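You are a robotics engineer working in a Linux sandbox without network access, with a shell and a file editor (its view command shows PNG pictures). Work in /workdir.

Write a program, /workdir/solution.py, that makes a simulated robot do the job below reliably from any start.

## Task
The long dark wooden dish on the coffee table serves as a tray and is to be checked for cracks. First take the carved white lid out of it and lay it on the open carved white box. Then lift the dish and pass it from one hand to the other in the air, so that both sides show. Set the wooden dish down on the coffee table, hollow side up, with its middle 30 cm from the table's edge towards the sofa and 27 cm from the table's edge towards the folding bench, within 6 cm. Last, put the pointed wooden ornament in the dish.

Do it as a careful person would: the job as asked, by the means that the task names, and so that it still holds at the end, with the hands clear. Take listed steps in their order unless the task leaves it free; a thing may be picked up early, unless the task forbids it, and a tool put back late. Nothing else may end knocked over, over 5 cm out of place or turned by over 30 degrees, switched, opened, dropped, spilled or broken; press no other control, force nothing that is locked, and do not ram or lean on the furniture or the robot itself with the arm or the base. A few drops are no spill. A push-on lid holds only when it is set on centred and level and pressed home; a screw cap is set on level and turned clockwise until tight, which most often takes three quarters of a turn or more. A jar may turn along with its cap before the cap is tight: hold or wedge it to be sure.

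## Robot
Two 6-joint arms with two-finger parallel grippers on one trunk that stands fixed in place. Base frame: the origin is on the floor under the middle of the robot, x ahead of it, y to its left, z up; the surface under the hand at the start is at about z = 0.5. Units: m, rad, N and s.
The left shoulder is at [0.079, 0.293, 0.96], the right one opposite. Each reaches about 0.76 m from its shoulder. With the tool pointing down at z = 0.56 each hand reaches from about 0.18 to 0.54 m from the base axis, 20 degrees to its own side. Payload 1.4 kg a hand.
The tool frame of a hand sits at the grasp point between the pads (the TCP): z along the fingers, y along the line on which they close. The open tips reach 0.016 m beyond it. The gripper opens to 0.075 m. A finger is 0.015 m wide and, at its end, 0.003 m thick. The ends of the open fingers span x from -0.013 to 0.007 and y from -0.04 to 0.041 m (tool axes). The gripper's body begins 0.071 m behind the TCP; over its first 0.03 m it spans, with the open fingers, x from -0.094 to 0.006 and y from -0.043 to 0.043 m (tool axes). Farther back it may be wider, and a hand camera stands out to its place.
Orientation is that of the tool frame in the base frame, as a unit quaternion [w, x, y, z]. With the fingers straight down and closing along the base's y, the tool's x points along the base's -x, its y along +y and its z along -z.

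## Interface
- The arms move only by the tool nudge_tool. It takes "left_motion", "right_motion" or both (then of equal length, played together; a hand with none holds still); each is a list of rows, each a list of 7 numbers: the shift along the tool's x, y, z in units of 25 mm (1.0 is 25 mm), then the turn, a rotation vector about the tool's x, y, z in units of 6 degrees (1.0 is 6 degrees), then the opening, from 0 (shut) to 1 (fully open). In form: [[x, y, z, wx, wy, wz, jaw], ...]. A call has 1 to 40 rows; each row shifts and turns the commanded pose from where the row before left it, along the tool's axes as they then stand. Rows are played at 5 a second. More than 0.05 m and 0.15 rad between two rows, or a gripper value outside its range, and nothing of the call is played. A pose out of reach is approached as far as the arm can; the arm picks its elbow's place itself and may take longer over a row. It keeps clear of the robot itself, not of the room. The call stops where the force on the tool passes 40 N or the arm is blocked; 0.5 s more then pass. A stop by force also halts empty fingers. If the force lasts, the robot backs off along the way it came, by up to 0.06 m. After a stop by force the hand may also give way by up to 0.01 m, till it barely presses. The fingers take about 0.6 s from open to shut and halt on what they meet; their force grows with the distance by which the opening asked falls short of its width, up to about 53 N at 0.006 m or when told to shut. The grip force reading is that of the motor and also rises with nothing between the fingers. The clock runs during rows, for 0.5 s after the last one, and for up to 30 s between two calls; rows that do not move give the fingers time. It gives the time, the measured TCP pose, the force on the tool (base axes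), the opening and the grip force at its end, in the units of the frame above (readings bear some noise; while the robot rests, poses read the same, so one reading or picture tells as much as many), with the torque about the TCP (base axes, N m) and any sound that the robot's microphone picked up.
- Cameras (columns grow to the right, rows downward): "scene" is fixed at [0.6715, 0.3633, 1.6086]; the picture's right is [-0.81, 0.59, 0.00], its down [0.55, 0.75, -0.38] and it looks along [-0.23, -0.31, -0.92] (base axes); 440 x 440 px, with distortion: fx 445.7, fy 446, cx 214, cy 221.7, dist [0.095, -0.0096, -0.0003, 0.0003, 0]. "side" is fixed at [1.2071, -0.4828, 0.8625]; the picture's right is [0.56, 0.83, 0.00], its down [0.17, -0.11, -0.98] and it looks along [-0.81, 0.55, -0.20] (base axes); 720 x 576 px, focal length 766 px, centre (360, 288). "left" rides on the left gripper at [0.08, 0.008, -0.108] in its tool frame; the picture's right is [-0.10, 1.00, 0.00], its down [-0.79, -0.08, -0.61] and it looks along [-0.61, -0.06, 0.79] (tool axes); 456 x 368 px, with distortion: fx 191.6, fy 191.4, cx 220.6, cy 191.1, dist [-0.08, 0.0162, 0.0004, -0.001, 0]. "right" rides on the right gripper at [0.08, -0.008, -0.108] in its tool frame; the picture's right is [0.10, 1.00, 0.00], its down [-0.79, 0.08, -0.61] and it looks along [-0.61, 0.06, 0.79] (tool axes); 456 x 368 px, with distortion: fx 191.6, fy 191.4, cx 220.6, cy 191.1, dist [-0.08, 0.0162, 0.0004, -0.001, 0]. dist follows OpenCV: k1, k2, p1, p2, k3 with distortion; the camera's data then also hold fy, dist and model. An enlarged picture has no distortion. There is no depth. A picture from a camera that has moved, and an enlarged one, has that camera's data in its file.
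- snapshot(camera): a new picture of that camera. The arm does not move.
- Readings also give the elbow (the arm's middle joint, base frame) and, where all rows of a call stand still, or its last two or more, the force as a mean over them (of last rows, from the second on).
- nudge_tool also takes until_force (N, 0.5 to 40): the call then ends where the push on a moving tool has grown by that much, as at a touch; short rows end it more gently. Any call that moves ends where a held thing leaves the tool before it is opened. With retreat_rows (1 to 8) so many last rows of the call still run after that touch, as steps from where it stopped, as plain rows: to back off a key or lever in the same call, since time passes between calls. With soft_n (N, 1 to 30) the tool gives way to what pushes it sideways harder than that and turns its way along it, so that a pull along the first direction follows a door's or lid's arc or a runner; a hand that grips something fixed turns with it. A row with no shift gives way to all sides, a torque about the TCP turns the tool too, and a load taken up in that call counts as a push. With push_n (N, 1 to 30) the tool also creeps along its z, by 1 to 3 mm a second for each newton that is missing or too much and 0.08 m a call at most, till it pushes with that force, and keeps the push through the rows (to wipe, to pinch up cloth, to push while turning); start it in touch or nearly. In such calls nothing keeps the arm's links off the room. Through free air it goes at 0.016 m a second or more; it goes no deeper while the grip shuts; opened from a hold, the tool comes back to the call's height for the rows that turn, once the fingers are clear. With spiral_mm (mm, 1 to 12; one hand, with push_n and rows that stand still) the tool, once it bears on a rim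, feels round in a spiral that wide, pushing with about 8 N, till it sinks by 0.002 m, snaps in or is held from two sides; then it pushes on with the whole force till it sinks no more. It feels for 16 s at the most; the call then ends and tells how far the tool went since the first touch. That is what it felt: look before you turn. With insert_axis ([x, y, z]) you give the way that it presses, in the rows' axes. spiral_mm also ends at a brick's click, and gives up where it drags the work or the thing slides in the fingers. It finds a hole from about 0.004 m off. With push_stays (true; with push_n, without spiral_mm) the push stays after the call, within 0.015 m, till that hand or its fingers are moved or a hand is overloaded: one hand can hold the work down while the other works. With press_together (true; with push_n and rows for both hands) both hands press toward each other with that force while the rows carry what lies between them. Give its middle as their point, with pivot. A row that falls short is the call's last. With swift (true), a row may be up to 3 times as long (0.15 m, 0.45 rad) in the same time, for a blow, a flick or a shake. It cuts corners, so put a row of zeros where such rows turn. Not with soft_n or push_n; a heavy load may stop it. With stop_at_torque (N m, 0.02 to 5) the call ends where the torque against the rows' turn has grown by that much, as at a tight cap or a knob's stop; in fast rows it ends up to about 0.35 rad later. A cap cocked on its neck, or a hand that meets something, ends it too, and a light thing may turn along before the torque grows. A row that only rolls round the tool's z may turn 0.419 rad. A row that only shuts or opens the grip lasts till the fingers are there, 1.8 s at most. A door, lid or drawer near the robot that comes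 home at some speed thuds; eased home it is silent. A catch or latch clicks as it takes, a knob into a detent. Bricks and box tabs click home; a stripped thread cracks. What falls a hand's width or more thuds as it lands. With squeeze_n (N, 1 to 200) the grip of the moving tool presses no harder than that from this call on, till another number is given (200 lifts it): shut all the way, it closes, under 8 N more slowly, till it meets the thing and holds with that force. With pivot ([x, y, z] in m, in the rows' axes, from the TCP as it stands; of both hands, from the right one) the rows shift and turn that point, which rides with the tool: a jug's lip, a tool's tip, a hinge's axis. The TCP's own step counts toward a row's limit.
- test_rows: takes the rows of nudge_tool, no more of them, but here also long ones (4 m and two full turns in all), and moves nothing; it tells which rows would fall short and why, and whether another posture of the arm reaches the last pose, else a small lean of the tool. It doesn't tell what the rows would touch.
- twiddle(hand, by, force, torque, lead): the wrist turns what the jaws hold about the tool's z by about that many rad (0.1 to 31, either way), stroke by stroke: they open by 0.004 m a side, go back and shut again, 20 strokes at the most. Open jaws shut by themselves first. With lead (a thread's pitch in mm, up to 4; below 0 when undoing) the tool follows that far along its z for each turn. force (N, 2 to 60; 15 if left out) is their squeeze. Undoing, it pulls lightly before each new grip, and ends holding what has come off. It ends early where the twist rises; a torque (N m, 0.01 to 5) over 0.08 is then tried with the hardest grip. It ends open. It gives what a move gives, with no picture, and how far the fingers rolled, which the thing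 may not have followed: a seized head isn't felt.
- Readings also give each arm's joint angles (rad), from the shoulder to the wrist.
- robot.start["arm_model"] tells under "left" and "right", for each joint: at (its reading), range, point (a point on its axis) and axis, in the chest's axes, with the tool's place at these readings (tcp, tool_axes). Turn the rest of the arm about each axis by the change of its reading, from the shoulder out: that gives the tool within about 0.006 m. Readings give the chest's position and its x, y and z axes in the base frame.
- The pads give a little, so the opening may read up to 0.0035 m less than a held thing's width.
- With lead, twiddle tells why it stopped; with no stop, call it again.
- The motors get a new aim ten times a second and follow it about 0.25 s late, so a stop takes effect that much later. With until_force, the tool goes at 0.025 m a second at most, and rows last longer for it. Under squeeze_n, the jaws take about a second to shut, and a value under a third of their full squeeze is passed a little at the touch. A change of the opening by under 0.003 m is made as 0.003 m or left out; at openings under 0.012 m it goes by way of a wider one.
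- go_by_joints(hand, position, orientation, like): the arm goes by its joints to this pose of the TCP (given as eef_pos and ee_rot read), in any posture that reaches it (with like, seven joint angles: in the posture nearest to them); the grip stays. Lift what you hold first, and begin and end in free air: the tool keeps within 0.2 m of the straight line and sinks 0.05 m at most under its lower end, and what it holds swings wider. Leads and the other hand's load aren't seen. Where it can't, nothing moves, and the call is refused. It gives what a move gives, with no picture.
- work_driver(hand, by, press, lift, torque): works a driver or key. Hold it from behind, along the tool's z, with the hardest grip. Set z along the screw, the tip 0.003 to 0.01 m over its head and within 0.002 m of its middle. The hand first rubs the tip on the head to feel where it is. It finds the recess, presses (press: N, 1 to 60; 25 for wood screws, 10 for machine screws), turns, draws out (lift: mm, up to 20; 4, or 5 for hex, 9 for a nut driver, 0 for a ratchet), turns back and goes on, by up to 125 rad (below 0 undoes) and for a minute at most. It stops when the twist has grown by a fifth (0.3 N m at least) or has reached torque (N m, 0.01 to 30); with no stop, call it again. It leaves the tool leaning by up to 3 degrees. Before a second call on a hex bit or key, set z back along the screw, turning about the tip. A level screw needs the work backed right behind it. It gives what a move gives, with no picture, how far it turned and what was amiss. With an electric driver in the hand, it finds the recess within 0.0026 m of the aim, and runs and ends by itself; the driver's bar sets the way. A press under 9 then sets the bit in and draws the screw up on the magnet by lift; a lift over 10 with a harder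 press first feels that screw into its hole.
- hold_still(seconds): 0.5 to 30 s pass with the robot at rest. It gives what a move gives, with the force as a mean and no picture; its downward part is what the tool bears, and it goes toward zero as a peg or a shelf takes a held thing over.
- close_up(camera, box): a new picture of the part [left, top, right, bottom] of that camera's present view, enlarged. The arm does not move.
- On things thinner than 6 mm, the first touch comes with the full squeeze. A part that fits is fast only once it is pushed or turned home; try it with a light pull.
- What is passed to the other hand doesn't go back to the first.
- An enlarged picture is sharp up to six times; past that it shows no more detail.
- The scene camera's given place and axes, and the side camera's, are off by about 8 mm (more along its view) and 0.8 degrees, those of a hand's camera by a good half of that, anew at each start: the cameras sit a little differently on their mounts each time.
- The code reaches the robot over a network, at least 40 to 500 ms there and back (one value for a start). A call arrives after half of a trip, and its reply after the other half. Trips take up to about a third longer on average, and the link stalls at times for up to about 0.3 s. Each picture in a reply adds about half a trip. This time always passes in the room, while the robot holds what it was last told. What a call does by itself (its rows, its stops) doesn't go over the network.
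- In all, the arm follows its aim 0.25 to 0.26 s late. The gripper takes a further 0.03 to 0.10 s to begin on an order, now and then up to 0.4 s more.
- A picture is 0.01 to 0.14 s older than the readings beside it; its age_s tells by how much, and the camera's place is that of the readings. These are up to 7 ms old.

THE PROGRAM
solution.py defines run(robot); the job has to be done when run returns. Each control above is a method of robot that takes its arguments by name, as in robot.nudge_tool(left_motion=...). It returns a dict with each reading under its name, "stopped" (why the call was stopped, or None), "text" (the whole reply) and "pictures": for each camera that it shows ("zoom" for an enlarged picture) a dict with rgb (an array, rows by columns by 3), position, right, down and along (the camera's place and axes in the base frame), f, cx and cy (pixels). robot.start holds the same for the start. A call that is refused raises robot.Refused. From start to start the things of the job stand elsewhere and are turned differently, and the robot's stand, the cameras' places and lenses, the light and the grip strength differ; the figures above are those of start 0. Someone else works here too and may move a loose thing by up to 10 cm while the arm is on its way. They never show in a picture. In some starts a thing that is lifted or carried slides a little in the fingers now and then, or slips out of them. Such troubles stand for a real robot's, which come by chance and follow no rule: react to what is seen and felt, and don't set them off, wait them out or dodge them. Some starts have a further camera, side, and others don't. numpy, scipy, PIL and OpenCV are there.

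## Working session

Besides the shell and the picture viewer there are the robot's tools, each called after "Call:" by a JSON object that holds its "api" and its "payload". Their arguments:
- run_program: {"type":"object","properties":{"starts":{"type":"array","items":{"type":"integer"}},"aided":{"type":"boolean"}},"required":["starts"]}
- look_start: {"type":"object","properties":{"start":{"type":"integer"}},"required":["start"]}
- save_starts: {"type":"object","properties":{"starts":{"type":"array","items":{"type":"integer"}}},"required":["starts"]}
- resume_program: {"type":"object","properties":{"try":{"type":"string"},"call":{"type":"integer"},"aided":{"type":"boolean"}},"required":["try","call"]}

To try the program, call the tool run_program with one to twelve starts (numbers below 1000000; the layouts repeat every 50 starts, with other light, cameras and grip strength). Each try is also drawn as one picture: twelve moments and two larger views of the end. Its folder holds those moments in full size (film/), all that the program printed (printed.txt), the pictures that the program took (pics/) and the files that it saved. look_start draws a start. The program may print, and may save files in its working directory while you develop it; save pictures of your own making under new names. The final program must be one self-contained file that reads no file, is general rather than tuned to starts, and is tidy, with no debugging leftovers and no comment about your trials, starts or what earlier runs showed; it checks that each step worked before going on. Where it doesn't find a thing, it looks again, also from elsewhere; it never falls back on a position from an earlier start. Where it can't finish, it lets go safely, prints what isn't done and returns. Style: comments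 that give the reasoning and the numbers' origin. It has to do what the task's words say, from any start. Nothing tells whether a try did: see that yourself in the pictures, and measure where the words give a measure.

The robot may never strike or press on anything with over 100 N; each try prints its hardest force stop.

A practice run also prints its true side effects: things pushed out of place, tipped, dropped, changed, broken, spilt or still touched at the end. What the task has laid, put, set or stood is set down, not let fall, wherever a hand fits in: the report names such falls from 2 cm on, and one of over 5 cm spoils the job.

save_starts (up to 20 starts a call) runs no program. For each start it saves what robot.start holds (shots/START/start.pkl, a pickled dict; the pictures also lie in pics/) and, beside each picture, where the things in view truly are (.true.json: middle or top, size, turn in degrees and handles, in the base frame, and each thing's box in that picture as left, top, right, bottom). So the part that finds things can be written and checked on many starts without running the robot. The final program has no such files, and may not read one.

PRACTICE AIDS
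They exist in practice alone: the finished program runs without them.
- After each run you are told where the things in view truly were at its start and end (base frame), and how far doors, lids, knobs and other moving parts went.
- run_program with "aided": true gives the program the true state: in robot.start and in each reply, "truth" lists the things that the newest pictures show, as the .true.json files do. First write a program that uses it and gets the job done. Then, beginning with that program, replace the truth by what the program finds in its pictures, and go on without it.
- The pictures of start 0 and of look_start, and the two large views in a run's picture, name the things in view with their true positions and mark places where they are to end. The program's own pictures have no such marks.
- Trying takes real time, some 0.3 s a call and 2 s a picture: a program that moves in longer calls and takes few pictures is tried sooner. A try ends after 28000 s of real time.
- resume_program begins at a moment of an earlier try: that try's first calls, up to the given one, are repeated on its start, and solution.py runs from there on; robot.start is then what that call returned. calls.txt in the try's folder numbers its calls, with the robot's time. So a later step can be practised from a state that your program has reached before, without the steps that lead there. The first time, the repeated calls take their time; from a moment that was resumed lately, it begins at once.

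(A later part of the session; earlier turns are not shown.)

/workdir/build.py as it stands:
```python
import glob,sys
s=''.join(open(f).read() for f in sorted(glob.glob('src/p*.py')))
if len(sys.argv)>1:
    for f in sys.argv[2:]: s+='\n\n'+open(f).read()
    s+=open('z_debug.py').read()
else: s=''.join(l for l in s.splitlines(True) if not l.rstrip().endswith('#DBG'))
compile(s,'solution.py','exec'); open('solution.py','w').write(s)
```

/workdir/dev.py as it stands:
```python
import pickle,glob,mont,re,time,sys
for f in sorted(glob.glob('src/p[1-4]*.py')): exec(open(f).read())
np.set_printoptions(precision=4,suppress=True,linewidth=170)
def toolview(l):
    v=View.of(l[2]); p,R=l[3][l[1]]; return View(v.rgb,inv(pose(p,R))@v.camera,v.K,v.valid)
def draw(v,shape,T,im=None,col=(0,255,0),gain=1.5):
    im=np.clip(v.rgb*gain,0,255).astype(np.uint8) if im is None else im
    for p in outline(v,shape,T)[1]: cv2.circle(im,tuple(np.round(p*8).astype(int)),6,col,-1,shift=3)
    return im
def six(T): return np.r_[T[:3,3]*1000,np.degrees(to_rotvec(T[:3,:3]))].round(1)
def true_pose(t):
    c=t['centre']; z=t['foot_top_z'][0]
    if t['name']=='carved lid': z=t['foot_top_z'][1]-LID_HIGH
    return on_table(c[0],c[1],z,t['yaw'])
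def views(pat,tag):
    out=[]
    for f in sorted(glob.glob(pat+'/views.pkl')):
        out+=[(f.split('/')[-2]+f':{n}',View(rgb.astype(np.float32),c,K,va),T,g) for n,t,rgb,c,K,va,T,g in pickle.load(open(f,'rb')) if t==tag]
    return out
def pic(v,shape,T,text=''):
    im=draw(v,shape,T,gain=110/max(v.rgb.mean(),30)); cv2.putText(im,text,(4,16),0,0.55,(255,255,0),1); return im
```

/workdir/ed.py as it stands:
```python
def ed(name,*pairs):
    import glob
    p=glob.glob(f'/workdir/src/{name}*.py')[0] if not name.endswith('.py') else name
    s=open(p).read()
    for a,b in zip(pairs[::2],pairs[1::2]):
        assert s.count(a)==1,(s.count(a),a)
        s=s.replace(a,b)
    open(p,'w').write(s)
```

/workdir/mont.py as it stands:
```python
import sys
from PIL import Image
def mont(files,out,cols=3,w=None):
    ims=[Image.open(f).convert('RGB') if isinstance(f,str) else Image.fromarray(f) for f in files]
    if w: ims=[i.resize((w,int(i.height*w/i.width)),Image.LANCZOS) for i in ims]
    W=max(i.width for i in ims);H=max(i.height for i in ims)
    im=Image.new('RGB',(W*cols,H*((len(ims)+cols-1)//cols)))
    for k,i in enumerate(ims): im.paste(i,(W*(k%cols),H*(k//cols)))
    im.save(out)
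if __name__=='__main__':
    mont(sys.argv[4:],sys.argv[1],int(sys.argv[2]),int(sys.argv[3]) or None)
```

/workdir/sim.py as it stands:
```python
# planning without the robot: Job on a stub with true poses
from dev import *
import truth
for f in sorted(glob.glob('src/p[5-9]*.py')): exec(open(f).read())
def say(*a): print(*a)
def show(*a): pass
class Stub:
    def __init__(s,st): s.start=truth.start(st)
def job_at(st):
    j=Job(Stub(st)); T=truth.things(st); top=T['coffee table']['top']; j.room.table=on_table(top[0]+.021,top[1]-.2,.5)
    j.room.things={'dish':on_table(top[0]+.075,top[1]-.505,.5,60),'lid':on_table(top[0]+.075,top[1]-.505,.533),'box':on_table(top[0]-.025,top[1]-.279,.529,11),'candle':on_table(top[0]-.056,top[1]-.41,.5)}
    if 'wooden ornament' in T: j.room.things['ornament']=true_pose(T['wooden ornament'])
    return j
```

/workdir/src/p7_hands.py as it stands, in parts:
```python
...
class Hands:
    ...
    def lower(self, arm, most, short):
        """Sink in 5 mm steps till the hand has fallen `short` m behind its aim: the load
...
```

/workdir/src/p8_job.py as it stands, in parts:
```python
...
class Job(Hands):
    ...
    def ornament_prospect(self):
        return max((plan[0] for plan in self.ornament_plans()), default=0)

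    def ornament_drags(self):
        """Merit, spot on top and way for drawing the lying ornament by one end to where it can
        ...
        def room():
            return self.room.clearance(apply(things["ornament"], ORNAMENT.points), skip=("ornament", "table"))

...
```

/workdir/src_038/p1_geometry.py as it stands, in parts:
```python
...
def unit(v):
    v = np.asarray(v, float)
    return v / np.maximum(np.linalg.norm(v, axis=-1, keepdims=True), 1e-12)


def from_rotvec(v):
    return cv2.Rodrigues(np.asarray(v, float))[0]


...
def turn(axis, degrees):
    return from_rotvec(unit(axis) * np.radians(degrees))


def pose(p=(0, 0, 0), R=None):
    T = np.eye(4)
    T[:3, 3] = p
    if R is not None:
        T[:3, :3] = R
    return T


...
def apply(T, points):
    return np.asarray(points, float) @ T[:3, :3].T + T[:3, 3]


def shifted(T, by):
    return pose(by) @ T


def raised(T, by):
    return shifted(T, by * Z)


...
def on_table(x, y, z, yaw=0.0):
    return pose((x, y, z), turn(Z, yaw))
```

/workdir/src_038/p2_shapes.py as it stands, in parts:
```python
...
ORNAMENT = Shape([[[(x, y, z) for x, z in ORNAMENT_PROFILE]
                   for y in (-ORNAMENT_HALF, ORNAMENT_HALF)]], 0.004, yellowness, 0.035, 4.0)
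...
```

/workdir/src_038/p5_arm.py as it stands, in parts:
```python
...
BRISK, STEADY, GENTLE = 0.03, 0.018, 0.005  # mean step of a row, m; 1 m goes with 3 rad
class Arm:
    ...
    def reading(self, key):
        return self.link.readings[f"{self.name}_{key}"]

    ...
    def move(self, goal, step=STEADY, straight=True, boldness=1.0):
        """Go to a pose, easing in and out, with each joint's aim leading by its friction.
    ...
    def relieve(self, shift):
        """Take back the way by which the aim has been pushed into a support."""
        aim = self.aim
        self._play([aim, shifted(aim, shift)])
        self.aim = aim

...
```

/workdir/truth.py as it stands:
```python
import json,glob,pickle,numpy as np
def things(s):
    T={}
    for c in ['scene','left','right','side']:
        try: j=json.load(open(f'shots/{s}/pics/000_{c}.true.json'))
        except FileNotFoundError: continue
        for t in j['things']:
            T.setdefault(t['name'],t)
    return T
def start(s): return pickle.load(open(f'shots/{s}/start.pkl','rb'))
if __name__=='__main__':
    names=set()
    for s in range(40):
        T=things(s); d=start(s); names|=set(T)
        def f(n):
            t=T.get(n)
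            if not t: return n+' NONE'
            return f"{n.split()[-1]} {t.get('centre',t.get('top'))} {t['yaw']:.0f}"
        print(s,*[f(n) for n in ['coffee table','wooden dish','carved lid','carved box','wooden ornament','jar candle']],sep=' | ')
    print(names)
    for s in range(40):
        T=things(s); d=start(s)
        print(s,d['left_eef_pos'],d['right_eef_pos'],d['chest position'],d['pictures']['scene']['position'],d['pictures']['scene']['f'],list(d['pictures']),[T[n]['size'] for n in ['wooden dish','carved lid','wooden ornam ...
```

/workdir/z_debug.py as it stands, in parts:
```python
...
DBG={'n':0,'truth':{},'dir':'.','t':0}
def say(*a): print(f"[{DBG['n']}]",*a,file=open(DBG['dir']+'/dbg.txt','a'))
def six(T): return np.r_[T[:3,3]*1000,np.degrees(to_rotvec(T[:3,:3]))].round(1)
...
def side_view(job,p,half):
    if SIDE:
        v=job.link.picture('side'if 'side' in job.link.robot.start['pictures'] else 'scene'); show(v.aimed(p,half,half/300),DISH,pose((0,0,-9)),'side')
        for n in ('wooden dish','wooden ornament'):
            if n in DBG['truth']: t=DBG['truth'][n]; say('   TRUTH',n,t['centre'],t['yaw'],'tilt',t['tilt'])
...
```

```bash
cd /workdir && d=$(ls -d runs/* | tail -1); echo $d; grep -v "  lid\|  candle\|  dish" $d/dbg.txt | cut -c1-200
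```

```text
runs/043_start216
[4] right fingers [-0.5 -1.9 -1.8  0.3  0.2  0. ] 0.94
[5] left fingers [-4.2 -3.5  0.5 -0.2 -0.3  0.2] 0.56
[6] table [442.7 117.4 502.9   0.    0.   -2.6] 0.79
[10]   ornament [ 572.4  169.8  515.1    8.8 -123.9 -123.1] [0.38 0.93 0.45 0.38 0.42] 0.98
[10] room box [403.  44. 529.] 11 | lid [402.  45. 556.] 11 | dish [438. 325. 500.] 38 | candle [373. -85. 500.] 6 | ornament [572. 170. 515.] -172 lean 90 | 
[10] STEP put_ornament
[10] plan score 0.09
[10] drag left [ 547.4  280.8  545.4 -114.   119.2  -21. ] [-0.   -0.08  0.  ]
[11] plan score 0.06
[11] left travel False 0 0
[13] left sees ornament [0.6 3.5 3.4] [ -6.6   5.1 -20. ] 0.86
[13]    offset [ 4.6 -0.3 15.3] skew [3.6 1.6 3. ]
[16]    lower 0.5558 0.0 [-7.1, -0.1, 6.4]
[17]    lower 0.5555 0.0037 [-1.9, 0.3, 4.2]
[18]    lower 0.5551 0.0073 [-1.7, -0.1, 6.3]
[23] plan score 0.04
[23] left travel False 0 0
[28]   ornament [ 578.7  133.9  515.2    8.  -124.2 -123.5] [0.57 0.93 0.46 0.4  0.45] 0.98
[28] room box [402.  45. 529.] 11 | lid [402.  45. 556.] 11 | dish [438. 325. 500.] 38 | candle [373. -86. 500.] 9 | ornament [579. 134. 515.] -173 lean 90 | 
[28] STEP put_ornament
[28] plan score 0.08
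[28] drag left [ 555.2  245.5  545.5 -110.   123.4  -21.8] [-0.0173  0.01    0.    ]
[29] plan score 0.07
[29] left travel False 0 0
[31] left sees ornament [0.8 2.8 3.3] [ -6.4   6.  -20.4] 0.80
[31]    offset [ 5.9 -0.6 16. ] skew [2.8 1.6 3. ]
[34]    lower 0.5572 0.0006 [-3.1, -0.2, 3.9]
[35]    lower 0.5559 0.0033 [0.3, 0.0, 2.7]
[36]    lower 0.5555 0.0069 [-3.2, 0.4, 6.1]
[41] plan score 0.05
[41] left travel False 0 0
[46]   ornament [ 578.9  134.5  515.4    9.  -123.7 -123. ] [0.47 0.93 0.65 0.39 0.47] 0.98
[46] room box [402.  45. 529.] 11 | lid [402.  45. 556.] 11 | dish [438. 325. 500.] 38 | candle [373. -85. 500.] 7 | ornament [579. 135. 515.] -172 lean 90 | 
[46] STEP put_ornament
[46] plan score 0.07
[46] drag left [ 553.6  245.8  545.6 -110.   123.4  -21.8] [-0.0173  0.01    0.    ]
[47] plan score 0.07
[47] left travel False 0 0
[49] left sees ornament [0.4 3.7 3.4] [ -6.5   5.3 -20. ] 0.85
[49]    offset [ 3.8 -0.9 15.5] skew [3.7 1.2 3.2]
[52]    lower 0.5586 0.0004 [-3.5, 0.5, 4.0]
[53]    lower 0.5554 0.0012 [-5.2, -0.2, 5.3]
[54]    lower 0.5555 0.0053 [-4.1, 0.7, 5.5]
[55]    lower 0.5551 0.0089 [-3.4, -0.3, 8.4]
[60] plan score 0.04
[60] left travel False 0 0
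[65]   ornament [ 579.1  135.6  515.3   10.5 -122.9 -122.3] [0.46 0.94 0.89 0.34 0.37] 0.98
[65] room box [402.  45. 529.] 11 | lid [402.  45. 556.] 11 | dish [438. 325. 500.] 38 | candle [372. -85. 500.] 6 | ornament [579. 136. 515.] -171 lean 90 | 
[65] STEP put_ornament
[65] plan score 0.07
[65] drag left [ 551.2  246.4  545.6 -110.   123.3  -21.7] [-0.02  0.    0.  ]
[66] plan score 0.07
[66] left travel False 0 0
[68] left sees ornament [0.  4.1 3. ] [ -6.4   5.9 -20.8] 0.84
[68]    offset [ 2.5 -2.6 16.3] skew [4.1 0.5 3. ]
[71]    lower 0.5567 0.0028 [-3.5, -0.1, 5.2]
[72]    lower 0.5566 0.0067 [-1.0, 0.6, 4.4]
[77] plan score 0.05
[77] left travel False 0 0
[82]   ornament [ 579.2  135.9  515.4   11.6 -122.3 -121.7] [0.61 0.92 0.92 0.37 0.34] 0.98
[82] room box [402.  45. 529.] 11 | lid [402.  45. 556.] 11 | dish [438. 325. 500.] 38 | candle [373. -86. 500.] 9 | ornament [579. 136. 515.] -170 lean 90 | 
[82] STEP put_ornament
[82] plan score 0.06
[82] drag left [548.7 241.4 545.6 122.4 109.1  19.2] [-0.02    0.0346  0.    ]
[83] plan score 0.07
[83] left travel False 0 0
[85] left sees ornament [1.2 2.7 2.7] [-13.5  11.2 -18.7] 0.91
[85]    offset [11.6 -5.6 14.1] skew [-2.8 -1.7  2.3]
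[88]    lower 0.5564 0.0004 [-3.1, 1.0, 3.7]
[89]    lower 0.5544 0.0024 [-7.2, 2.5, 7.6]
[90]    lower 0.5544 0.0064 [-2.7, -0.1, 6.5]
[95] Traceback (most recent call last):
  File "solution.py", line 1876, in run
    print(RESUME[2](job) if len(RESUME)>2 else job.work())
          ~~~~~~~~~^^^^^
  File "solution.py", line 1828, in go
    return job.work()
           ~~~~~~~~^^
  File "solution.py", line 1772, in work
    self.survey()
    ~~~~~~~~~~~^^
  File "solution.py", line 1825, in survey
    if n[0]>rounds: raise KeyError('enough')
                    ^^^^^^^^^^^^^^^^^^^^^^^^
KeyError: 'enough'

[95] end time [476.5]
```

```bash
cd /workdir && cat t11.py; python t11.py runs/043_start216 left 13 23; python t11.py runs/043_start216 left 35 41; python mont.py v/a.png 3 500 runs/043_start216/d013_ornament.jpg runs/043_start216/d031_ornament.jpg runs/043_start216/d028_findornament.jpg
```

```text
import sim
from sim import *
log=pickle.load(open(sys.argv[1]+'/rec.pkl','rb')); name=sys.argv[2]; a,b=map(int,sys.argv[3:5])
class S: start=log[0]
arm=Arm(Link(S),name); aim=arm.read
for i in range(1,min(b+1,len(log))):
    n,k,r=log[i]
    if n!='nudge_tool' or name+'_motion' not in k: continue
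    for row in k[name+'_motion']: aim=aim@pose(np.array(row[:3])*.025,from_rotvec(np.radians(6)*np.array(row[3:6])))
    arm.link.readings=r
    if i>=a:
        q,_,sp=arm.linkage.solve(aim); qm=np.array(r[name+'_joint angles'])[arm.linkage.used]
        print(i,len(k[name+'_motion']),'aim',(aim[:3,3]*1000).round(1),'got',((arm.read-aim)[:3,3]*1000).round(1),'q',q.round(3),'dq',((qm-q)*1000).round(0),'spare',round(sp,4),r[name+'_wrist_force'],r['stopped'] or '')
    if r['stopped']: aim=arm.read
14 1 aim [ 355.2 -214.6  621.4] got [154.6 498.8  15.2] q [1.049 1.432 1.054 0.14  1.821 1.405] dq [-1126.  -355.   756.  -227.  -290.    51.] spare 0.0421 [-1.2, 0.6, 1.6] 
15 11 aim [ 401.3 -244.1  539.5] got [142.6 528.1   5.6] q [1.018 1.938 0.241 0.495 1.853 1.444] dq [-1074.  -484.  1134.  -472.  -275.    88.] spare -0.0369 [-5.1, 0.4, 5.4] 
16 3 aim [ 404.2 -246.7  536.2] got [140.6 531.    4.3] q [1.015 1.945 0.241 0.472 1.851 1.438] dq [-1071.  -472.  1115.  -455.  -271.    94.] spare -0.0393 [-7.1, -0.1, 6.4] 
17 3 aim [ 405.  -246.   531.1] got [142.8 529.9   9.1] q [1.013 1.953 0.241 0.467 1.848 1.437] dq [-1067.  -475.  1105.  -451.  -270.    95.] spare -0.0415 [-1.9, 0.3, 4.2] 
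18 3 aim [ 407.2 -240.4  526.4] got [141.7 526.2  13.4] q [1.005 1.958 0.241 0.476 1.848 1.441] dq [-1066.  -476.  1096.  -455.  -275.    93.] spare -0.0422 [-1.7, -0.1, 6.3] 
19 1 aim [ 404.8 -240.5  533.3] got [144.1 525.9   6.7] q [1.009 1.948 0.241 0.488 1.849 1.444] dq [-1068.  -468.  1103.  -476.  -276.    90.] spare -0.0386 [4.6, 0.7, -0.9] 
20 1 aim [ 408.1 -240.4  523.9] got [143.  525.7  15.5] q [1.004 1.962 0.241 0.472 1.847 1.44 ] dq [-1065.  -475.  1091.  -458.  -280.    94.] spare -0.0436 [-7.4, -0.3, 9.1] 
21 18 aim [ 344.6 -283.9  503.1] got [215.2 496.2  36.8] q [1.139 1.991 0.241 0.468 1.91  1.562] dq [-1026.  -488.  1047.  -437.  -262.   150.] spare -0.0588 [-3.2, 1.5, 5.5] 
22 1 aim [ 341.3 -284.1  512.6] got [215.8 494.8  27.9] q [1.144 1.976 0.241 0.485 1.913 1.567] dq [-1027.  -482.  1065.  -464.  -264.   150.] spare -0.054 [4.0, 0.5, -4.1] 
23 10 aim [ 327.2 -290.3  561.5] got [219.4 499.2  16.8] q [1.17  1.899 0.241 0.554 1.922 1.588] dq [-1050.  -550.  1192.  -479.  -281.   128.] spare -0.0342 [4.5, -1.1, -4.7] 
35 3 aim [ 378.7 -269.   521.5] got [177.  515.8  18.4] q [1.064 1.963 0.241 0.457 1.841 1.407] dq [-1047.  -462.  1054.  -429.  -272.   127.] spare -0.0517 [0.3, 0.0, 2.7] 
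36 3 aim [ 374.7 -268.9  516.6] got [181.8 512.8  22.9] q [1.067 1.967 0.241 0.467 1.831 1.407] dq [-1044.  -463.  1045.  -434.  -267.   127.] spare -0.0541 [-3.2, 0.4, 6.1] 
37 1 aim [ 372.5 -268.8  523.1] got [184.1 512.8  16.9] q [1.07  1.957 0.241 0.478 1.832 1.41 ] dq [-1047.  -456.  1054.  -455.  -268.   124.] spare -0.0506 [5.3, 0.4, -1.8] 
38 1 aim [ 375.7 -268.9  513.7] got [184.1 512.4  25.5] q [1.065 1.972 0.241 0.462 1.83  1.406] dq [-1044.  -461.  1033.  -436.  -270.   128.] spare -0.0557 [-6.5, 0.0, 7.4] 
39 5 aim [ 379.  -261.7  531. ] got [168.9 512.4   8.3] q [1.05  1.961 0.241 0.426 1.81  1.386] dq [-1050.  -479.  1136.  -491.  -274.   131.] spare -0.0377 [3.2, -1.0, -1.1] 
40 1 aim [ 375.8 -261.8  540.5] got [164.2 513.    3. ] q [1.055 1.946 0.241 0.442 1.812 1.39 ] dq [-1057.  -490.  1176.  -501.  -276.   125.] spare -0.0328 [3.6, -1.0, -4.4] 
41 10 aim [ 359.5 -258.   580.5] got [178.6 510.9   7.9] q [1.078 1.878 0.241 0.528 1.824 1.414] dq [-1081.  -581.  1297.  -538.  -283.    99.] spare -0.0112 [3.2, -0.6, -3.8] 
```

```bash
cd /workdir && python - <<'E'
from ed import ed
ed('p8','''        arm.relieve(-0.01 * Z)  # presses with about 4 N
        arm.move(shifted(arm.pose, way), GENTLE)
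        arm.relieve(0.01 * Z)
''','''        side_view(self, tool[:3, 3], 0.15)  #DBG
        arm.relieve(-0.025 * Z)  # presses with about 8 N
        say("press", six(arm.pose), arm.reading("wrist_force"))  #DBG
        arm.move(shifted(arm.pose, way), GENTLE)
        say("drawn", six(arm.pose), arm.reading("wrist_force"))  #DBG
        side_view(self, tool[:3, 3], 0.15)  #DBG
        arm.relieve(0.025 * Z)
''')
E
echo "SIDE=True; RESUME=('038_start216',True,lambda j:go(j,3))" | cat xlib.py - > x1.py; python build.py dev x1.py
```

```text
(no output)
```

Call:
{"api": "resume_program", "payload": {"try": "041_start216", "call": 125}}

```text
start 216: the program ran to its end; ended at 384 s after 67 calls; force stops 0; side effects: none; picture: runs/044_start216/film.png
truly, at the start (base frame, m): carved lid middle [0.495, -0.175, 0.535], turned -90.0 degrees; carved box middle [0.395, 0.051, 0.541], turned -79.0 degrees; wooden dish middle [0.495, -0.175, 0.546], turned -120.0 degrees; coffee table top [0.42, 0.33, 0.5], turned -90.0 degrees; wooden ornament middle [0.535, 0.152, 0.571], turned 90.0 degrees; glass lid middle [0.364, -0.08, 0.628], turned -90.0 degrees; jar candle middle [0.364, -0.08, 0.562], turned 148.0 degrees; glass coaster middle [0.397, 0.051, 0.526], turned -80.0 degrees; glass coaster middle [0.397, 0.052, 0.521], turned -81.0 degrees; glass coaster middle [0.397, 0.051, 0.516], turned -80.0 degrees; glass coaster middle [0.397, 0.052, 0.511], turned -82.0 degrees; coaster stand middle [0.397, 0.052, 0.523], turned -81.0 degrees
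truly, at the end (base frame, m): carved lid middle [0.394, 0.051, 0.556], turned -79.0 degrees; carved box middle [0.395, 0.051, 0.541], turned -79.0 degrees; wooden dish middle [0.428, 0.332, 0.546], turned -141.0 degrees; coffee table top [0.42, 0.33, 0.5], turned -90.0 degrees; wooden ornament middle [0.572, 0.195, 0.515], turned -160.0 degrees; glass coaster middle [0.397, 0.051, 0.526], turned -80.0 degrees; glass coaster middle [0.397, 0.052, 0.521], turned -81.0 degrees; glass coaster middle [0.397, 0.051, 0.516], turned -80.0 degrees; glass coaster middle [0.397, 0.052, 0.511], turned -82.0 degrees; coaster stand middle [0.397, 0.052, 0.523], turned -81.0 degrees; glass lid middle [0.364, -0.08, 0.628], turned -90.0 degrees; jar candle middle [0.364, -0.08, 0.562], turned 148.0 degrees
```

```bash
cd /workdir && d=$(ls -d runs/* | tail -1); echo $d; grep -v "  lid\|  candle\|  dish\|room box\|^  " $d/dbg.txt | cut -c1-200; python mont.py v/a.png 4 450 $d/*side.jpg
```

```text
runs/044_start216
[4] right fingers [-0.5 -1.9 -1.9  0.3  0.3  0. ] 0.94
[5] left fingers [-4.2 -3.5  0.6 -0.1 -0.3  0.2] 0.55
[6] table [442.6 117.7 502.8   0.    0.   -2.7] 0.80
[10]   ornament [ 572.3  169.9  515.2    8.7 -123.9 -123.1] [0.51 0.93 0.5  0.37 0.41] 0.97
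[10] STEP put_ornament
[10] plan score 0.09
[10] drag left [ 547.3  280.8  545.5 -114.   119.1  -21. ] [-0.   -0.08  0.  ]
[11] plan score 0.06
[11] left travel False 0 0
[13] left sees ornament [0.6 3.1 3.3] [ -6.7   4.8 -19.8] 0.85
[13]    offset [ 5.6 -0.1 15.5] skew [3.1 1.6 2.9]
[16]    lower 0.5568 0.0 [-3.2, 2.3, 2.0]
[17]    lower 0.5555 0.0027 [-2.0, -0.3, 3.6]
[18]    lower 0.5554 0.0066 [-0.6, 0.0, 5.4]
[21] press [ 569.7  280.9  553.7 -111.5  117.4  -25.2] [-7.0, 0.5, 15.0]
[22] drawn [ 591.3  213.4  553.6 -111.5  111.3  -26.4] [-1.4, 4.8, 9.8]
[25] plan score 0.07
[25] left travel False 0.04 0
[31]   ornament [ 591.   102.8  515.5   15.  -120.4 -119.8] [0.58 0.93 0.38 0.41 0.41] 0.98
[31] STEP put_ornament
[31] plan score 0.04
[31] drag left [ 554.8  211.7  545.8 -106.1  127.3  -22.5] [-0.02    0.0346  0.    ]
[32] plan score 0.08
[32] left travel False 0 0
[34] left sees ornament [2.4 2.5 3.9] [ -6.4   7.7 -22.4] 0.83
[34]    offset [ 7.9  3.  14.9] skew [2.8 3.1 3.1]
[37]    lower 0.5554 0.0002 [-4.0, 0.4, 3.9]
[38]    lower 0.5555 0.0043 [-1.8, 0.6, 3.2]
[39]    lower 0.5551 0.0079 [-1.3, 0.6, 4.6]
[42] press [ 567.4  205.4  553.7 -105.   127.   -25.6] [-6.9, 1.0, 13.5]
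[43] drawn [ 559.9  224.3  553.  -102.5  125.6  -32.5] [3.4, -3.8, 2.1]
[46] plan score 0.04
[46] left travel False 0 0
[51]   ornament [ 595.3  116.5  515.5   17.7 -118.9 -118.2] [0.57 0.93 0.93 0.37 0.45] 0.97
[51] STEP put_ornament
[51] plan score 0.05
[51] drag left [ 554.1  223.7  545.7 -107.5  126.   -22.2] [-0.01    0.0173  0.    ]
[52] plan score 0.07
[52] left travel False 0 0
[54] left sees ornament [0.9 3.7 3.3] [ -6.2   7.8 -22. ] 0.83
[54]    offset [ 3.2 -1.3 15.5] skew [3.8 1.4 2.9]
[57]    lower 0.5596 0.0001 [-4.9, 0.3, 2.6]
[58]    lower 0.5576 0.0021 [-1.4, 0.5, 3.0]
[59]    lower 0.556 0.0045 [-0.3, -0.3, 2.8]
[60]    lower 0.5556 0.0081 [-1.6, -0.5, 4.4]
[63] press [ 579.9  223.5  554.2 -105.1  123.7  -26.8] [-7.8, 0.5, 13.4]
[64] drawn [ 579.8  226.4  553.7 -103.6  123.2  -32.5] [2.6, -3.7, 4.9]
[67] Traceback (most recent call last):
KeyError: 'enough'

[67] end time [384.4]
```

View /workdir/v/a.png

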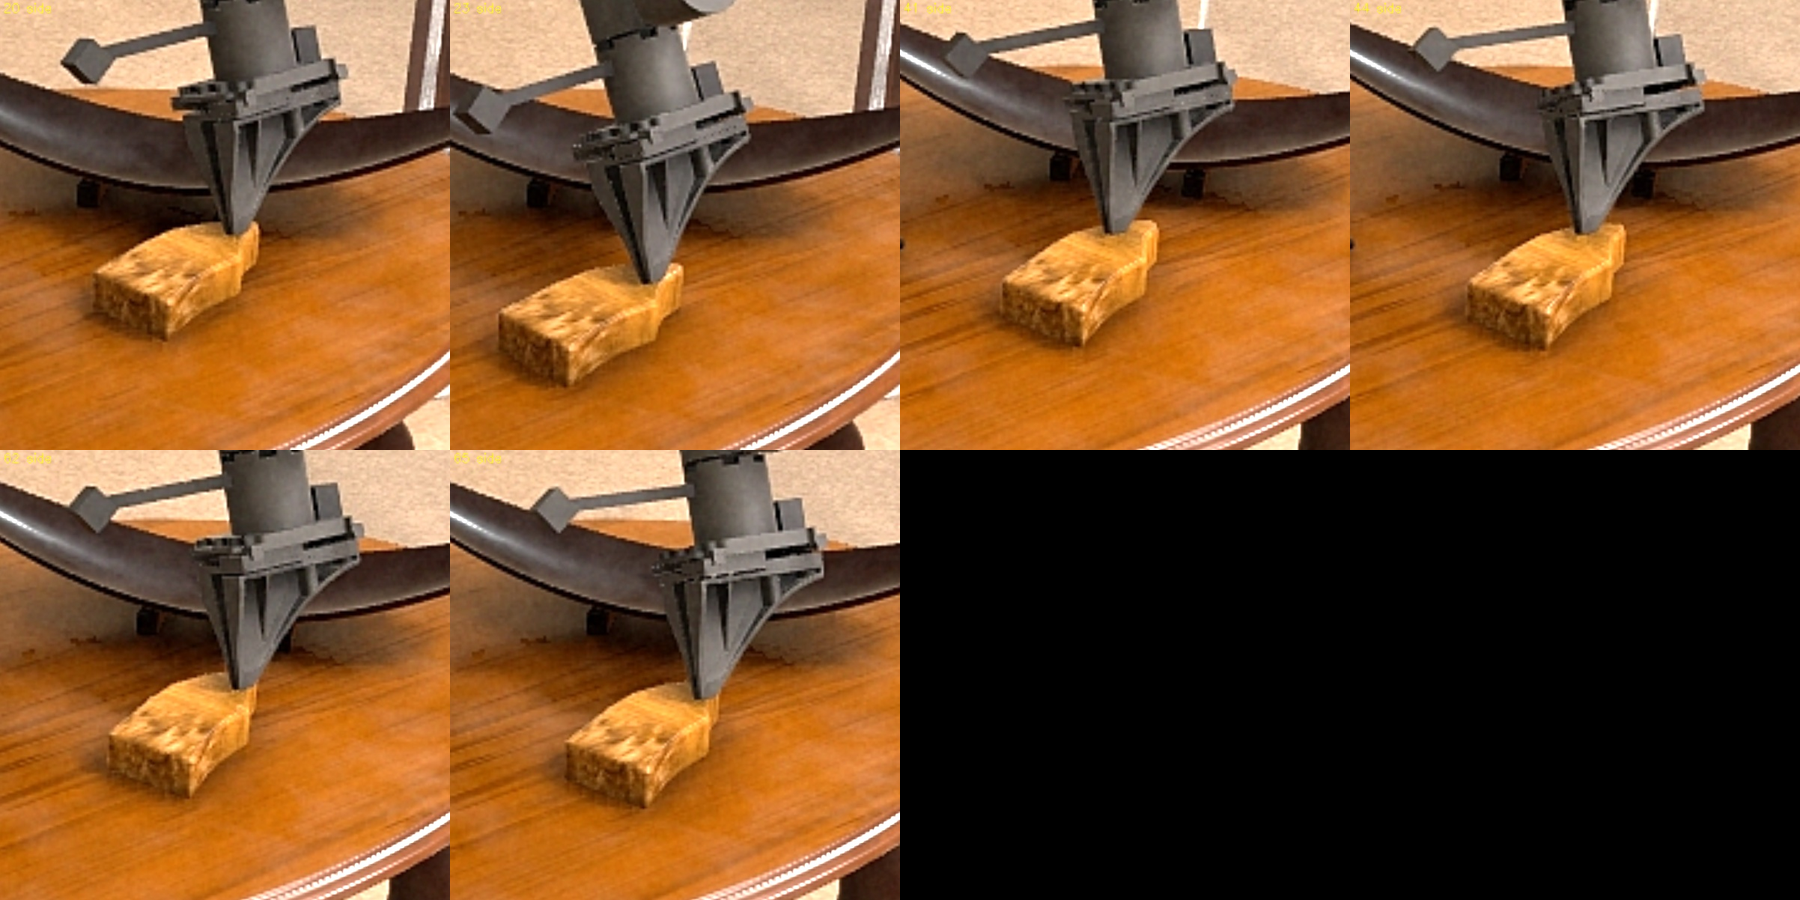

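```bash
cd /workdir && cat > t44.py <<'E'
import sim
from sim import *
sim.say=lambda *a:None
j=job_at(16); R=j.room.things
R['box']=on_table(.403,.044,.529,11); R['dish']=on_table(.438,.325,.5,38); R['candle']=on_table(.373,-.085,.5)
R['ornament']=pose((.5723,.1699,.515),from_rotvec(np.radians([8.7,-123.9,-123.1])))
t0=time.time(); D=j.ornament_drags(); print(time.time()-t0)
for d in sorted(D,key=lambda d:-d[0])[:25]: print(round(d[0],2),d[1].round(3),d[2].round(3))
E
python t44.py
```

```text
14.824298620223999
0.1 [0.553 0.278 0.53 ] [-0.   -0.08  0.  ]
0.09 [0.553 0.278 0.53 ] [-0.017 -0.01   0.   ]
0.08 [0.553 0.278 0.53 ] [-0.017  0.01   0.   ]
0.06 [0.553 0.278 0.53 ] [-0.02  0.    0.  ]
0.06 [0.565 0.189 0.53 ] [-0.1  0.   0. ]
0.06 [0.553 0.278 0.53 ] [-0.01  -0.017  0.   ]
0.06 [0.565 0.189 0.53 ] [-0.12  0.    0.  ]
0.05 [0.565 0.189 0.53 ] [-0.08  0.    0.  ]
0.05 [0.565 0.189 0.53 ] [-0.069 -0.04   0.   ]
0.05 [0.565 0.189 0.53 ] [-0.06  0.    0.  ]
0.05 [0.565 0.189 0.53 ] [-0.087 -0.05   0.   ]
0.04 [0.565 0.189 0.53 ] [-0.052  0.03   0.   ]
0.04 [0.565 0.189 0.53 ] [-0.052 -0.03   0.   ]
0.03 [0.565 0.189 0.53 ] [-0.035  0.02   0.   ]
0.03 [0.565 0.189 0.53 ] [-0.04  0.    0.  ]
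0.03 [0.565 0.189 0.53 ] [-0.14  0.    0.  ]
0.02 [0.553 0.278 0.53 ] [-0.01   0.017  0.   ]
0.02 [0.565 0.189 0.53 ] [-0.16  0.    0.  ]
0.02 [0.553 0.278 0.53 ] [-0.   -0.06  0.  ]
0.01 [0.565 0.189 0.53 ] [ 0.017 -0.01   0.   ]
0.01 [0.565 0.189 0.53 ] [0.02 0.   0.  ]
0.01 [0.565 0.189 0.53 ] [0.017 0.01  0.   ]
0.01 [0.565 0.189 0.53 ] [0.02  0.035 0.   ]
0.01 [0.565 0.189 0.53 ] [ 0.04  -0.069  0.   ]
0.0 [0.553 0.278 0.53 ] [0.1 0.  0. ]
```

```bash
cd /workdir && python - <<'E'
from ed import ed
ed('p8','''        for order, bearing in product((ends, ends[::-1]), range(0, 360, 30)):
            spot = np.r_[apply(start, order[0])[:2], apply(start, ORNAMENT.corners)[:, 2].max()]
            things["ornament"], step = start, 0.02 * turn(Z, bearing) @ X
            for count in range(1, 9):
''','''        for order, aside in product((ends, ends[::-1]), range(-100, 101, 25)):
            drawn, trailing = apply(start, order) * (1, 1, 0)
            spot = drawn + Z * apply(start, ORNAMENT.corners)[:, 2].max()
            things["ornament"], step, prospects = start, 0.02 * turn(Z, aside) @ unit(drawn - trailing), [0]
            for count in range(1, 9):
''','''                drags.append((self.ornament_prospect() * (1 - count / 20), spot, count * step))
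''','''                prospects.append(self.ornament_prospect())
                drags.append((min(prospects[-2:]), spot, count * step))  # it may fall a step short
''','''        arm.move(shifted(arm.pose, way), GENTLE)
        say("drawn", six(arm.pose), arm.reading("wrist_force"))  #DBG
''','''        for _ in range(2):  # the second go makes up for the soft arm's lag
            arm.move(shifted(tool, way + Z * (arm.pose - tool)[2, 3]), GENTLE)
            say("drawn", six(arm.pose), arm.reading("wrist_force"))  #DBG
''')
E
python t44.py | head -6; echo "SIDE=True; RESUME=('038_start216',True,lambda j:go(j,4))" | cat xlib.py - > x1.py; python build.py dev x1.py
```

```text
12.134474754333496
0.07 [0.565 0.189 0.53 ] [-0.12   0.005  0.   ]
0.07 [0.565 0.189 0.53 ] [-0.111 -0.046  0.   ]
0.06 [0.565 0.189 0.53 ] [-0.1    0.004  0.   ]
0.06 [0.565 0.189 0.53 ] [-0.092 -0.039  0.   ]
0.06 [0.565 0.189 0.53 ] [-0.08   0.003  0.   ]
```

Call:
{"api": "resume_program", "payload": {"try": "041_start216", "call": 125}}

```text
start 216: the program ran to its end; ended at 346 s after 65 calls; force stops 0; side effects: none; picture: runs/045_start216/film.png
truly, at the start (base frame, m): carved lid middle [0.495, -0.175, 0.535], turned -90.0 degrees; carved box middle [0.395, 0.051, 0.541], turned -79.0 degrees; wooden dish middle [0.495, -0.175, 0.546], turned -120.0 degrees; coffee table top [0.42, 0.33, 0.5], turned -90.0 degrees; wooden ornament middle [0.535, 0.152, 0.571], turned 90.0 degrees; glass lid middle [0.364, -0.08, 0.628], turned -90.0 degrees; jar candle middle [0.364, -0.08, 0.562], turned 148.0 degrees; glass coaster middle [0.397, 0.051, 0.526], turned -80.0 degrees; glass coaster middle [0.397, 0.052, 0.521], turned -81.0 degrees; glass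 coaster middle [0.397, 0.051, 0.516], turned -80.0 degrees; glass coaster middle [0.397, 0.052, 0.511], turned -82.0 degrees; coaster stand middle [0.397, 0.052, 0.523], turned -81.0 degrees
truly, at the end (base frame, m): carved lid middle [0.394, 0.051, 0.556], turned -79.0 degrees; carved box middle [0.395, 0.051, 0.541], turned -79.0 degrees; wooden dish middle [0.421, 0.336, 0.546], turned -149.0 degrees; coffee table top [0.42, 0.33, 0.5], turned -90.0 degrees; wooden ornament middle [0.431, 0.341, 0.547], turned 118.0 degrees
[]
```

```bash
cd /workdir && d=$(ls -d runs/* | tail -1); echo $d; grep -v "  lid\|  candle\|  dish\|room box\|^  \|lower" $d/dbg.txt | cut -c1-200; python mont.py v/a.png 4 400 $d/*side.jpg $d/*heldorn*
```

```text
runs/045_start216
[4] right fingers [-0.5 -1.9 -1.9  0.3  0.3  0. ] 0.94
[5] left fingers [-4.2 -3.5  0.6 -0.1 -0.3  0.2] 0.55
[6] table [442.6 117.7 502.8   0.    0.   -2.7] 0.80
[10]   ornament [ 572.3  169.9  515.2    8.7 -123.9 -123.1] [0.52 0.93 0.5  0.37 0.41] 0.97
[10] STEP put_ornament
[10] plan score 0.06
[10] drag left [ 559.9  192.5  545.5 -104.   129.3  -22.8] [-0.1199  0.0049  0.    ]
[11] plan score 0.08
[11] left travel False 0 0
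[13] left sees ornament [-0.1  2.   2.1] [-11.1  12.6 -22.9] 0.88
[13]    offset [  6.9 -11.4  21.6] skew [1.9 0.2 2.2]
[20] press [ 582.   187.7  560.3 -102.6  127.8  -27.1] [-7.3, 1.2, 14.3]
[21] drawn [ 462.9  195.8  558.9 -102.8  124.   -28. ] [2.9, -0.3, 2.4]
[22] drawn [ 421.9  200.1  552.8 -105.3  131.6  -18.5] [0.5, 0.4, 5.4]
[25] plan score 0.07
[25] left travel False 0.04 0
[31]   ornament [479.8 168.5 513.4  20.4 115.7 116.7] [0.56 0.9  0.9  0.43 0.4 ] 0.98
[31] STEP put_ornament
[31] plan score 0.08
[31] ornament plan left tilt 84 (0.055, 0.069)
[32] plan score 0.07
[32] left travel False 0 0
[34] left sees ornament [-3.   2.5  2.5] [-13.7   3.3  -2. ] 0.89
[34] left sees ornament [-0.6  1.7  2.3] [-12.4   1.4  -3.4] 0.49
[34]    offset [ 10.6 -11.8   6.9] skew [ 1.1 -3.7  2.6]
[36] left sees ornament [ 1.1 -0.1  0.4] [ 1.  -1.9 -1.6] 0.86
[36]    offset [10.1 -8.6  7.2] skew [ 1.4 -2.6  3. ]
[37]    settle [-1.5 -1.4  0.8]
[38]    settle [-0.1  0.5  1.7]
[40] gap 0.0655 57.1
[42] left holds [ 0.9  2.6 11.4  2.2  1.   1.4] 0.76 0.0653
[42] plan score 0.04
[42] left travel True 0.08 0
[45] left sees dish [-0.1  0.9  0.2] [-7.8  0.6  4.5] 1.00
[45]    offset [15.3 -9.5  2.7] skew [ 1.8 -3.4  3.2]
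[46] left holds [ 0.2 -0.   0.5 -0.2  0.1  0.2] 0.75 0.0653
[46] lean 0
[48]    settle [-0.5  0.   1.2]
[60] plan score 0.05
[60] left travel False 0 0
[65]   ornament [378.7 301.6 555.   56.9  93.1  87.3] [0.39 0.86 0.51 0.43 0.44] 0.97
[65] end time [344.3]
```

View /workdir/v/a.png

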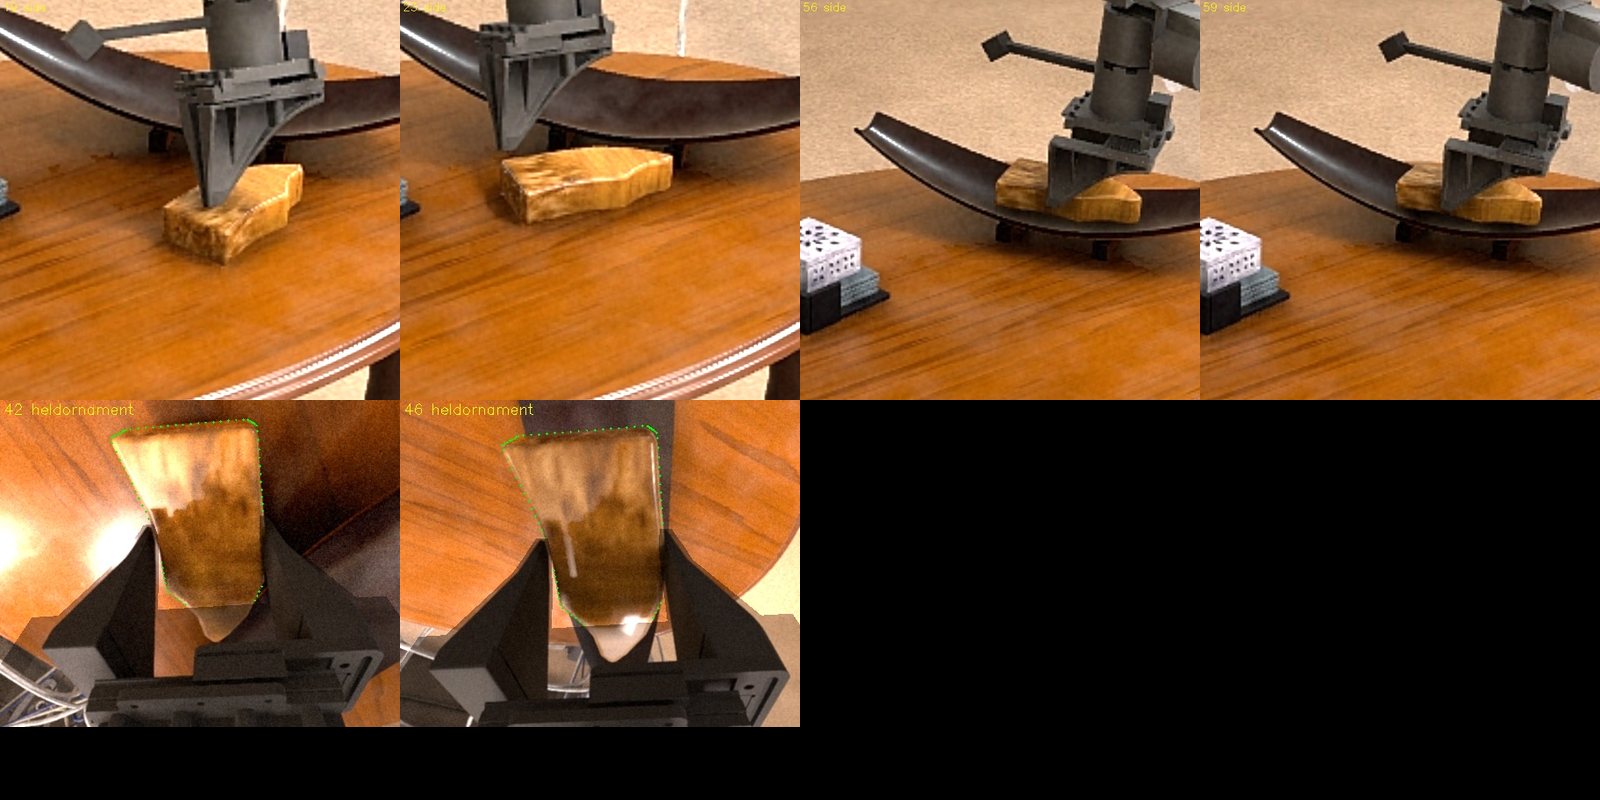

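```bash
cd /workdir && python - <<'E'
from ed import ed
ed('p8','''        for _ in range(2):  # the second go makes up for the soft arm's lag
            arm.move(shifted(tool, way + Z * (arm.pose - tool)[2, 3]), GENTLE)
            say("drawn", six(arm.pose), arm.reading("wrist_force"))  #DBG
''','''        arm.move(shifted(tool, way + Z * (arm.pose - tool)[2, 3]), GENTLE)
        say("drawn", six(arm.pose), arm.reading("wrist_force"))  #DBG
''','''        arm.move(raised(tool, 0.015), 2 * GENTLE)
        self.lower(arm, 0.05, 0.006)
''','''        arm.move(raised(tool, 0.02), 2 * GENTLE)
        self.lower(arm, 0.06, 0.006)
''')
E
echo "SIDE=True; RESUME=('038_start201',True,lambda j:go(j,5))" | cat xlib.py - > x1.py; python build.py dev x1.py
```

```text
(no output)
```

Call:
{"api": "resume_program", "payload": {"try": "040_start201", "call": 142}}

```text
start 201: the program ran to its end; ended at 505 s after 121 calls; force stops 0; side effects: none; picture: runs/046_start201/film.png
truly, at the start (base frame, m): carved lid middle [0.495, -0.175, 0.535], turned -90.0 degrees; carved box middle [0.395, 0.051, 0.541], turned -79.0 degrees; wooden dish middle [0.495, -0.175, 0.546], turned -120.0 degrees; coffee table top [0.42, 0.33, 0.5], turned -90.0 degrees; wooden ornament middle [0.637, 0.141, 0.571], turned -11.0 degrees; glass lid middle [0.364, -0.08, 0.628], turned -90.0 degrees; jar candle middle [0.364, -0.08, 0.562], turned 148.0 degrees; glass coaster middle [0.397, 0.051, 0.526], turned -80.0 degrees; glass coaster middle [0.397, 0.052, 0.521], turned -81.0 degrees; glass coaster middle [0.397, 0.051, 0.516], turned -80.0 degrees; glass coaster middle [0.397, 0.052, 0.511], turned -82.0 degrees; coaster stand middle [0.397, 0.052, 0.523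], turned -81.0 degrees
truly, at the end (base frame, m): carved lid middle [0.395, 0.051, 0.556], turned -79.0 degrees; carved box middle [0.395, 0.051, 0.541], turned -79.0 degrees; wooden dish middle [0.438, 0.335, 0.546], turned -116.0 degrees; coffee table top [0.42, 0.33, 0.5], turned -90.0 degrees; wooden ornament middle [0.438, 0.339, 0.6], turned 140.0 degrees
Setback: the left hand meets no support
Setback: the ornament is not seen where it was
Setback: the ornament is not seen where it was
[]
```

```bash
cd /workdir && d=$(ls -d runs/* | tail -1); echo $d; grep -v "  lid\|  candle\|  dish\|room box\|^  \|lower\|plan score\|travel" $d/dbg.txt | cut -c1-200; echo "SIDE=True; RESUME=('038_start202',True,lambda j:go(j,5))" | cat xlib.py - > x1.py; python build.py dev x1.py
```

```text
runs/046_start201
[4] right fingers [ 3.3 -1.9 -3.9  0.4  0.3  0. ] 0.80
[5] left fingers [-5.9 -0.8  5.2  0.  -0.1  0.3] 0.64
[6] table [467.  111.9 491.6  -0.    0.   -3.8] 0.64
[10]   ornament [587.8 140.4 519.4 -54.1 -73.7 -61.9] [0.37 0.3  0.33 0.78 0.64] 0.65
[10] STEP put_ornament
[10] ornament plan left tilt 72 (0.025, 0.035)
[13] left sees ornament [ 0.2  1.2 -2. ] [-26.6  16.9 -17.8] 0.78
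[13] left sees ornament [-1.1  2.  -1.4] [-22.1   7.4   5.8] 0.72
[13]    offset [ 20.  -16.8  17.2] skew [ 1.6  0.4 -1.7]
[15] left sees ornament [-0.9 -0.6  0.6] [10.6 -9.6  7.7] 0.66
[15]    offset [11.4 -7.7 11.9] skew [ 1.  -0.6 -1.2]
[16]    settle [1.3 4.  1.7]
[17]    settle [ 1.1 -0.8 -0.2]
[19] gap 0.0295 58.5
[21] left holds [  3.    0.8 -12.    1.8   3.5  -1.2] 0.64 0.0295
[26] left sees dish [-3.7  1.  -1. ] [-12.5  -7.4  15.1] 0.80
[26]    offset [ 20.3 -11.8  -0.9] skew [-0.7  1.1  2. ]
[27] left holds [10.7  0.  10.  -1.8 -1.6  1.9] 0.61 0.0295
[27] lean 0
[29]    settle [-1.8  1.1  0.2]
[38] SETBACK the left hand meets no support
[44] left holds [ 0.8 -0.1 -5.9  0.8  3.  -1. ] 0.61 0.0295
[65]   ornament [597.5 159.3 522.  -51.4 -77.4 -57.2] [0.34 0.32 0.34 0.75 0.63] 0.65
[65] STEP put_ornament
[65] ornament plan left tilt 72 (0.025, 0.035)
[68] left sees ornament [-12.1  -0.5  -1.1] [-25.6  16.7  17.1] 0.88
[68] left sees ornament [ 0.2  1.3 -1. ] [-26.2  17.7 -26.9] 0.75
[68] SETBACK the ornament is not seen where it was
[74]   ornament [597.4 159.5 522.1 -51.5 -77.4 -57.2] [0.36 0.32 0.34 0.75 0.63] 0.65
[74] STEP put_ornament
[74] ornament plan left tilt 72 (0.025, 0.035)
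[77] left sees ornament [-12.3  -1.   -1. ] [-24.5  16.2  17.2] 0.90
[77] left sees ornament [-0.1  2.1 -0.6] [-20.2   7.4   4.2] 0.73
[77] SETBACK the ornament is not seen where it was
[83]   ornament [597.6 159.5 522.  -51.4 -77.4 -57.2] [0.35 0.33 0.36 0.75 0.65] 0.65
[83] STEP put_ornament
[83] ornament plan left tilt 72 (0.025, 0.035)
[86] left sees ornament [-7.8  5.3 -1.1] [-25.7  15.4   0.4] 0.90
[86] left sees ornament [-0.6  2.3 -0.8] [-20.9   8.3   4.2] 0.74
[86]    offset [ 12.7 -32.4  10.1] skew [ 7.6 -5.6  1.3]
[88] left sees ornament [-1.8 -2.2 -0.1] [-2.9 -5.9 13.2] 0.88
[88]    offset [ 17.6 -28.5   2.1] skew [ 6.2 -8.   0.7]
[89]    settle [-0.4  1.6  0.3]
[90]    settle [0.9 1.5 0.9]
[91]    settle [-0.3  0.1  0.5]
[93] gap 0.0296 59.2
[95] left holds [ 0.3  0.2  6.5 -0.2  4.1 -0.8] 0.96 0.0296
[100] left sees dish [-7.2 -3.8 -3.7] [ -3.2 -43.4  26.1] 0.66
[100]    offset [25.8 -9.8 -8.6] skew [ 1.9 -0.4  2.6]
[101] left holds [ 0.7  0.9  1.6 -1.1  0.2  0.2] 0.80 0.0295
[101] lean 0
[103]    settle [-0.3 -0.3  1.8]
[121]   ornament [462.4 322.  526.7  -4.    1.9 138.9] [0.82 0.37 0.31 0.26 0.33] 0.93
[121] end time [502.8]
```

Call:
{"api": "resume_program", "payload": {"try": "042_start202", "call": 131}}

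```text
start 202: the program ran to its end; ended at 388 s after 63 calls; force stops 0; side effects: none; picture: runs/047_start202/film.png
truly, at the start (base frame, m): carved lid middle [0.495, -0.125, 0.535], turned -90.0 degrees; carved box middle [0.395, 0.101, 0.541], turned -79.0 degrees; wooden dish middle [0.495, -0.125, 0.546], turned -120.0 degrees; coffee table top [0.42, 0.38, 0.5], turned -90.0 degrees; wooden ornament middle [0.565, 0.184, 0.571], turned -172.0 degrees; glass lid middle [0.364, -0.03, 0.628], turned -90.0 degrees; jar candle middle [0.364, -0.03, 0.562], turned 148.0 degrees; glass coaster middle [0.397, 0.101, 0.526], turned -80.0 degrees; glass coaster middle [0.397, 0.102, 0.521], turned -81.0 degrees; glass coaster middle [0.397, 0.101, 0.516], turned -80.0 degrees; glass coaster middle [0.397, 0.102, 0.511], turned -82.0 degrees; coaster stand middle [0.397, 0.102, 0.523], turned -81.0 degrees
truly, at the end (base frame, m): carved lid middle [0.393, 0.093, 0.556], turned -81.0 degrees; carved box middle [0.392, 0.092, 0.541], turned -82.0 degrees; wooden dish middle [0.411, 0.376, 0.546], turned -151.0 degrees; coffee table top [0.42, 0.38, 0.5], turned -90.0 degrees; wooden ornament middle [0.456, 0.231, 0.515], turned -124.0 degrees; glass coaster middle [0.397, 0.099, 0.526], turned -81.0 degrees; glass coaster middle [0.397, 0.101, 0.521], turned -82.0 degrees; glass coaster middle [0.397, 0.1, 0.516], turned -81.0 degrees; glass coaster middle [0.397, 0.101, 0.511], turned -82.0 degrees; coaster stand middle [0.397, 0.102, 0.523], turned -81.0 degrees; glass lid middle [0.364, -0.03, 0.628], turned -90.0 degrees; jar candle middle [0.364, -0.03, 0.562], turned 148.0 degrees
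Setback: the ornament lies out of reach
Setback: the ornament lies out of reach
Setback: the ornament lies out of reach
```

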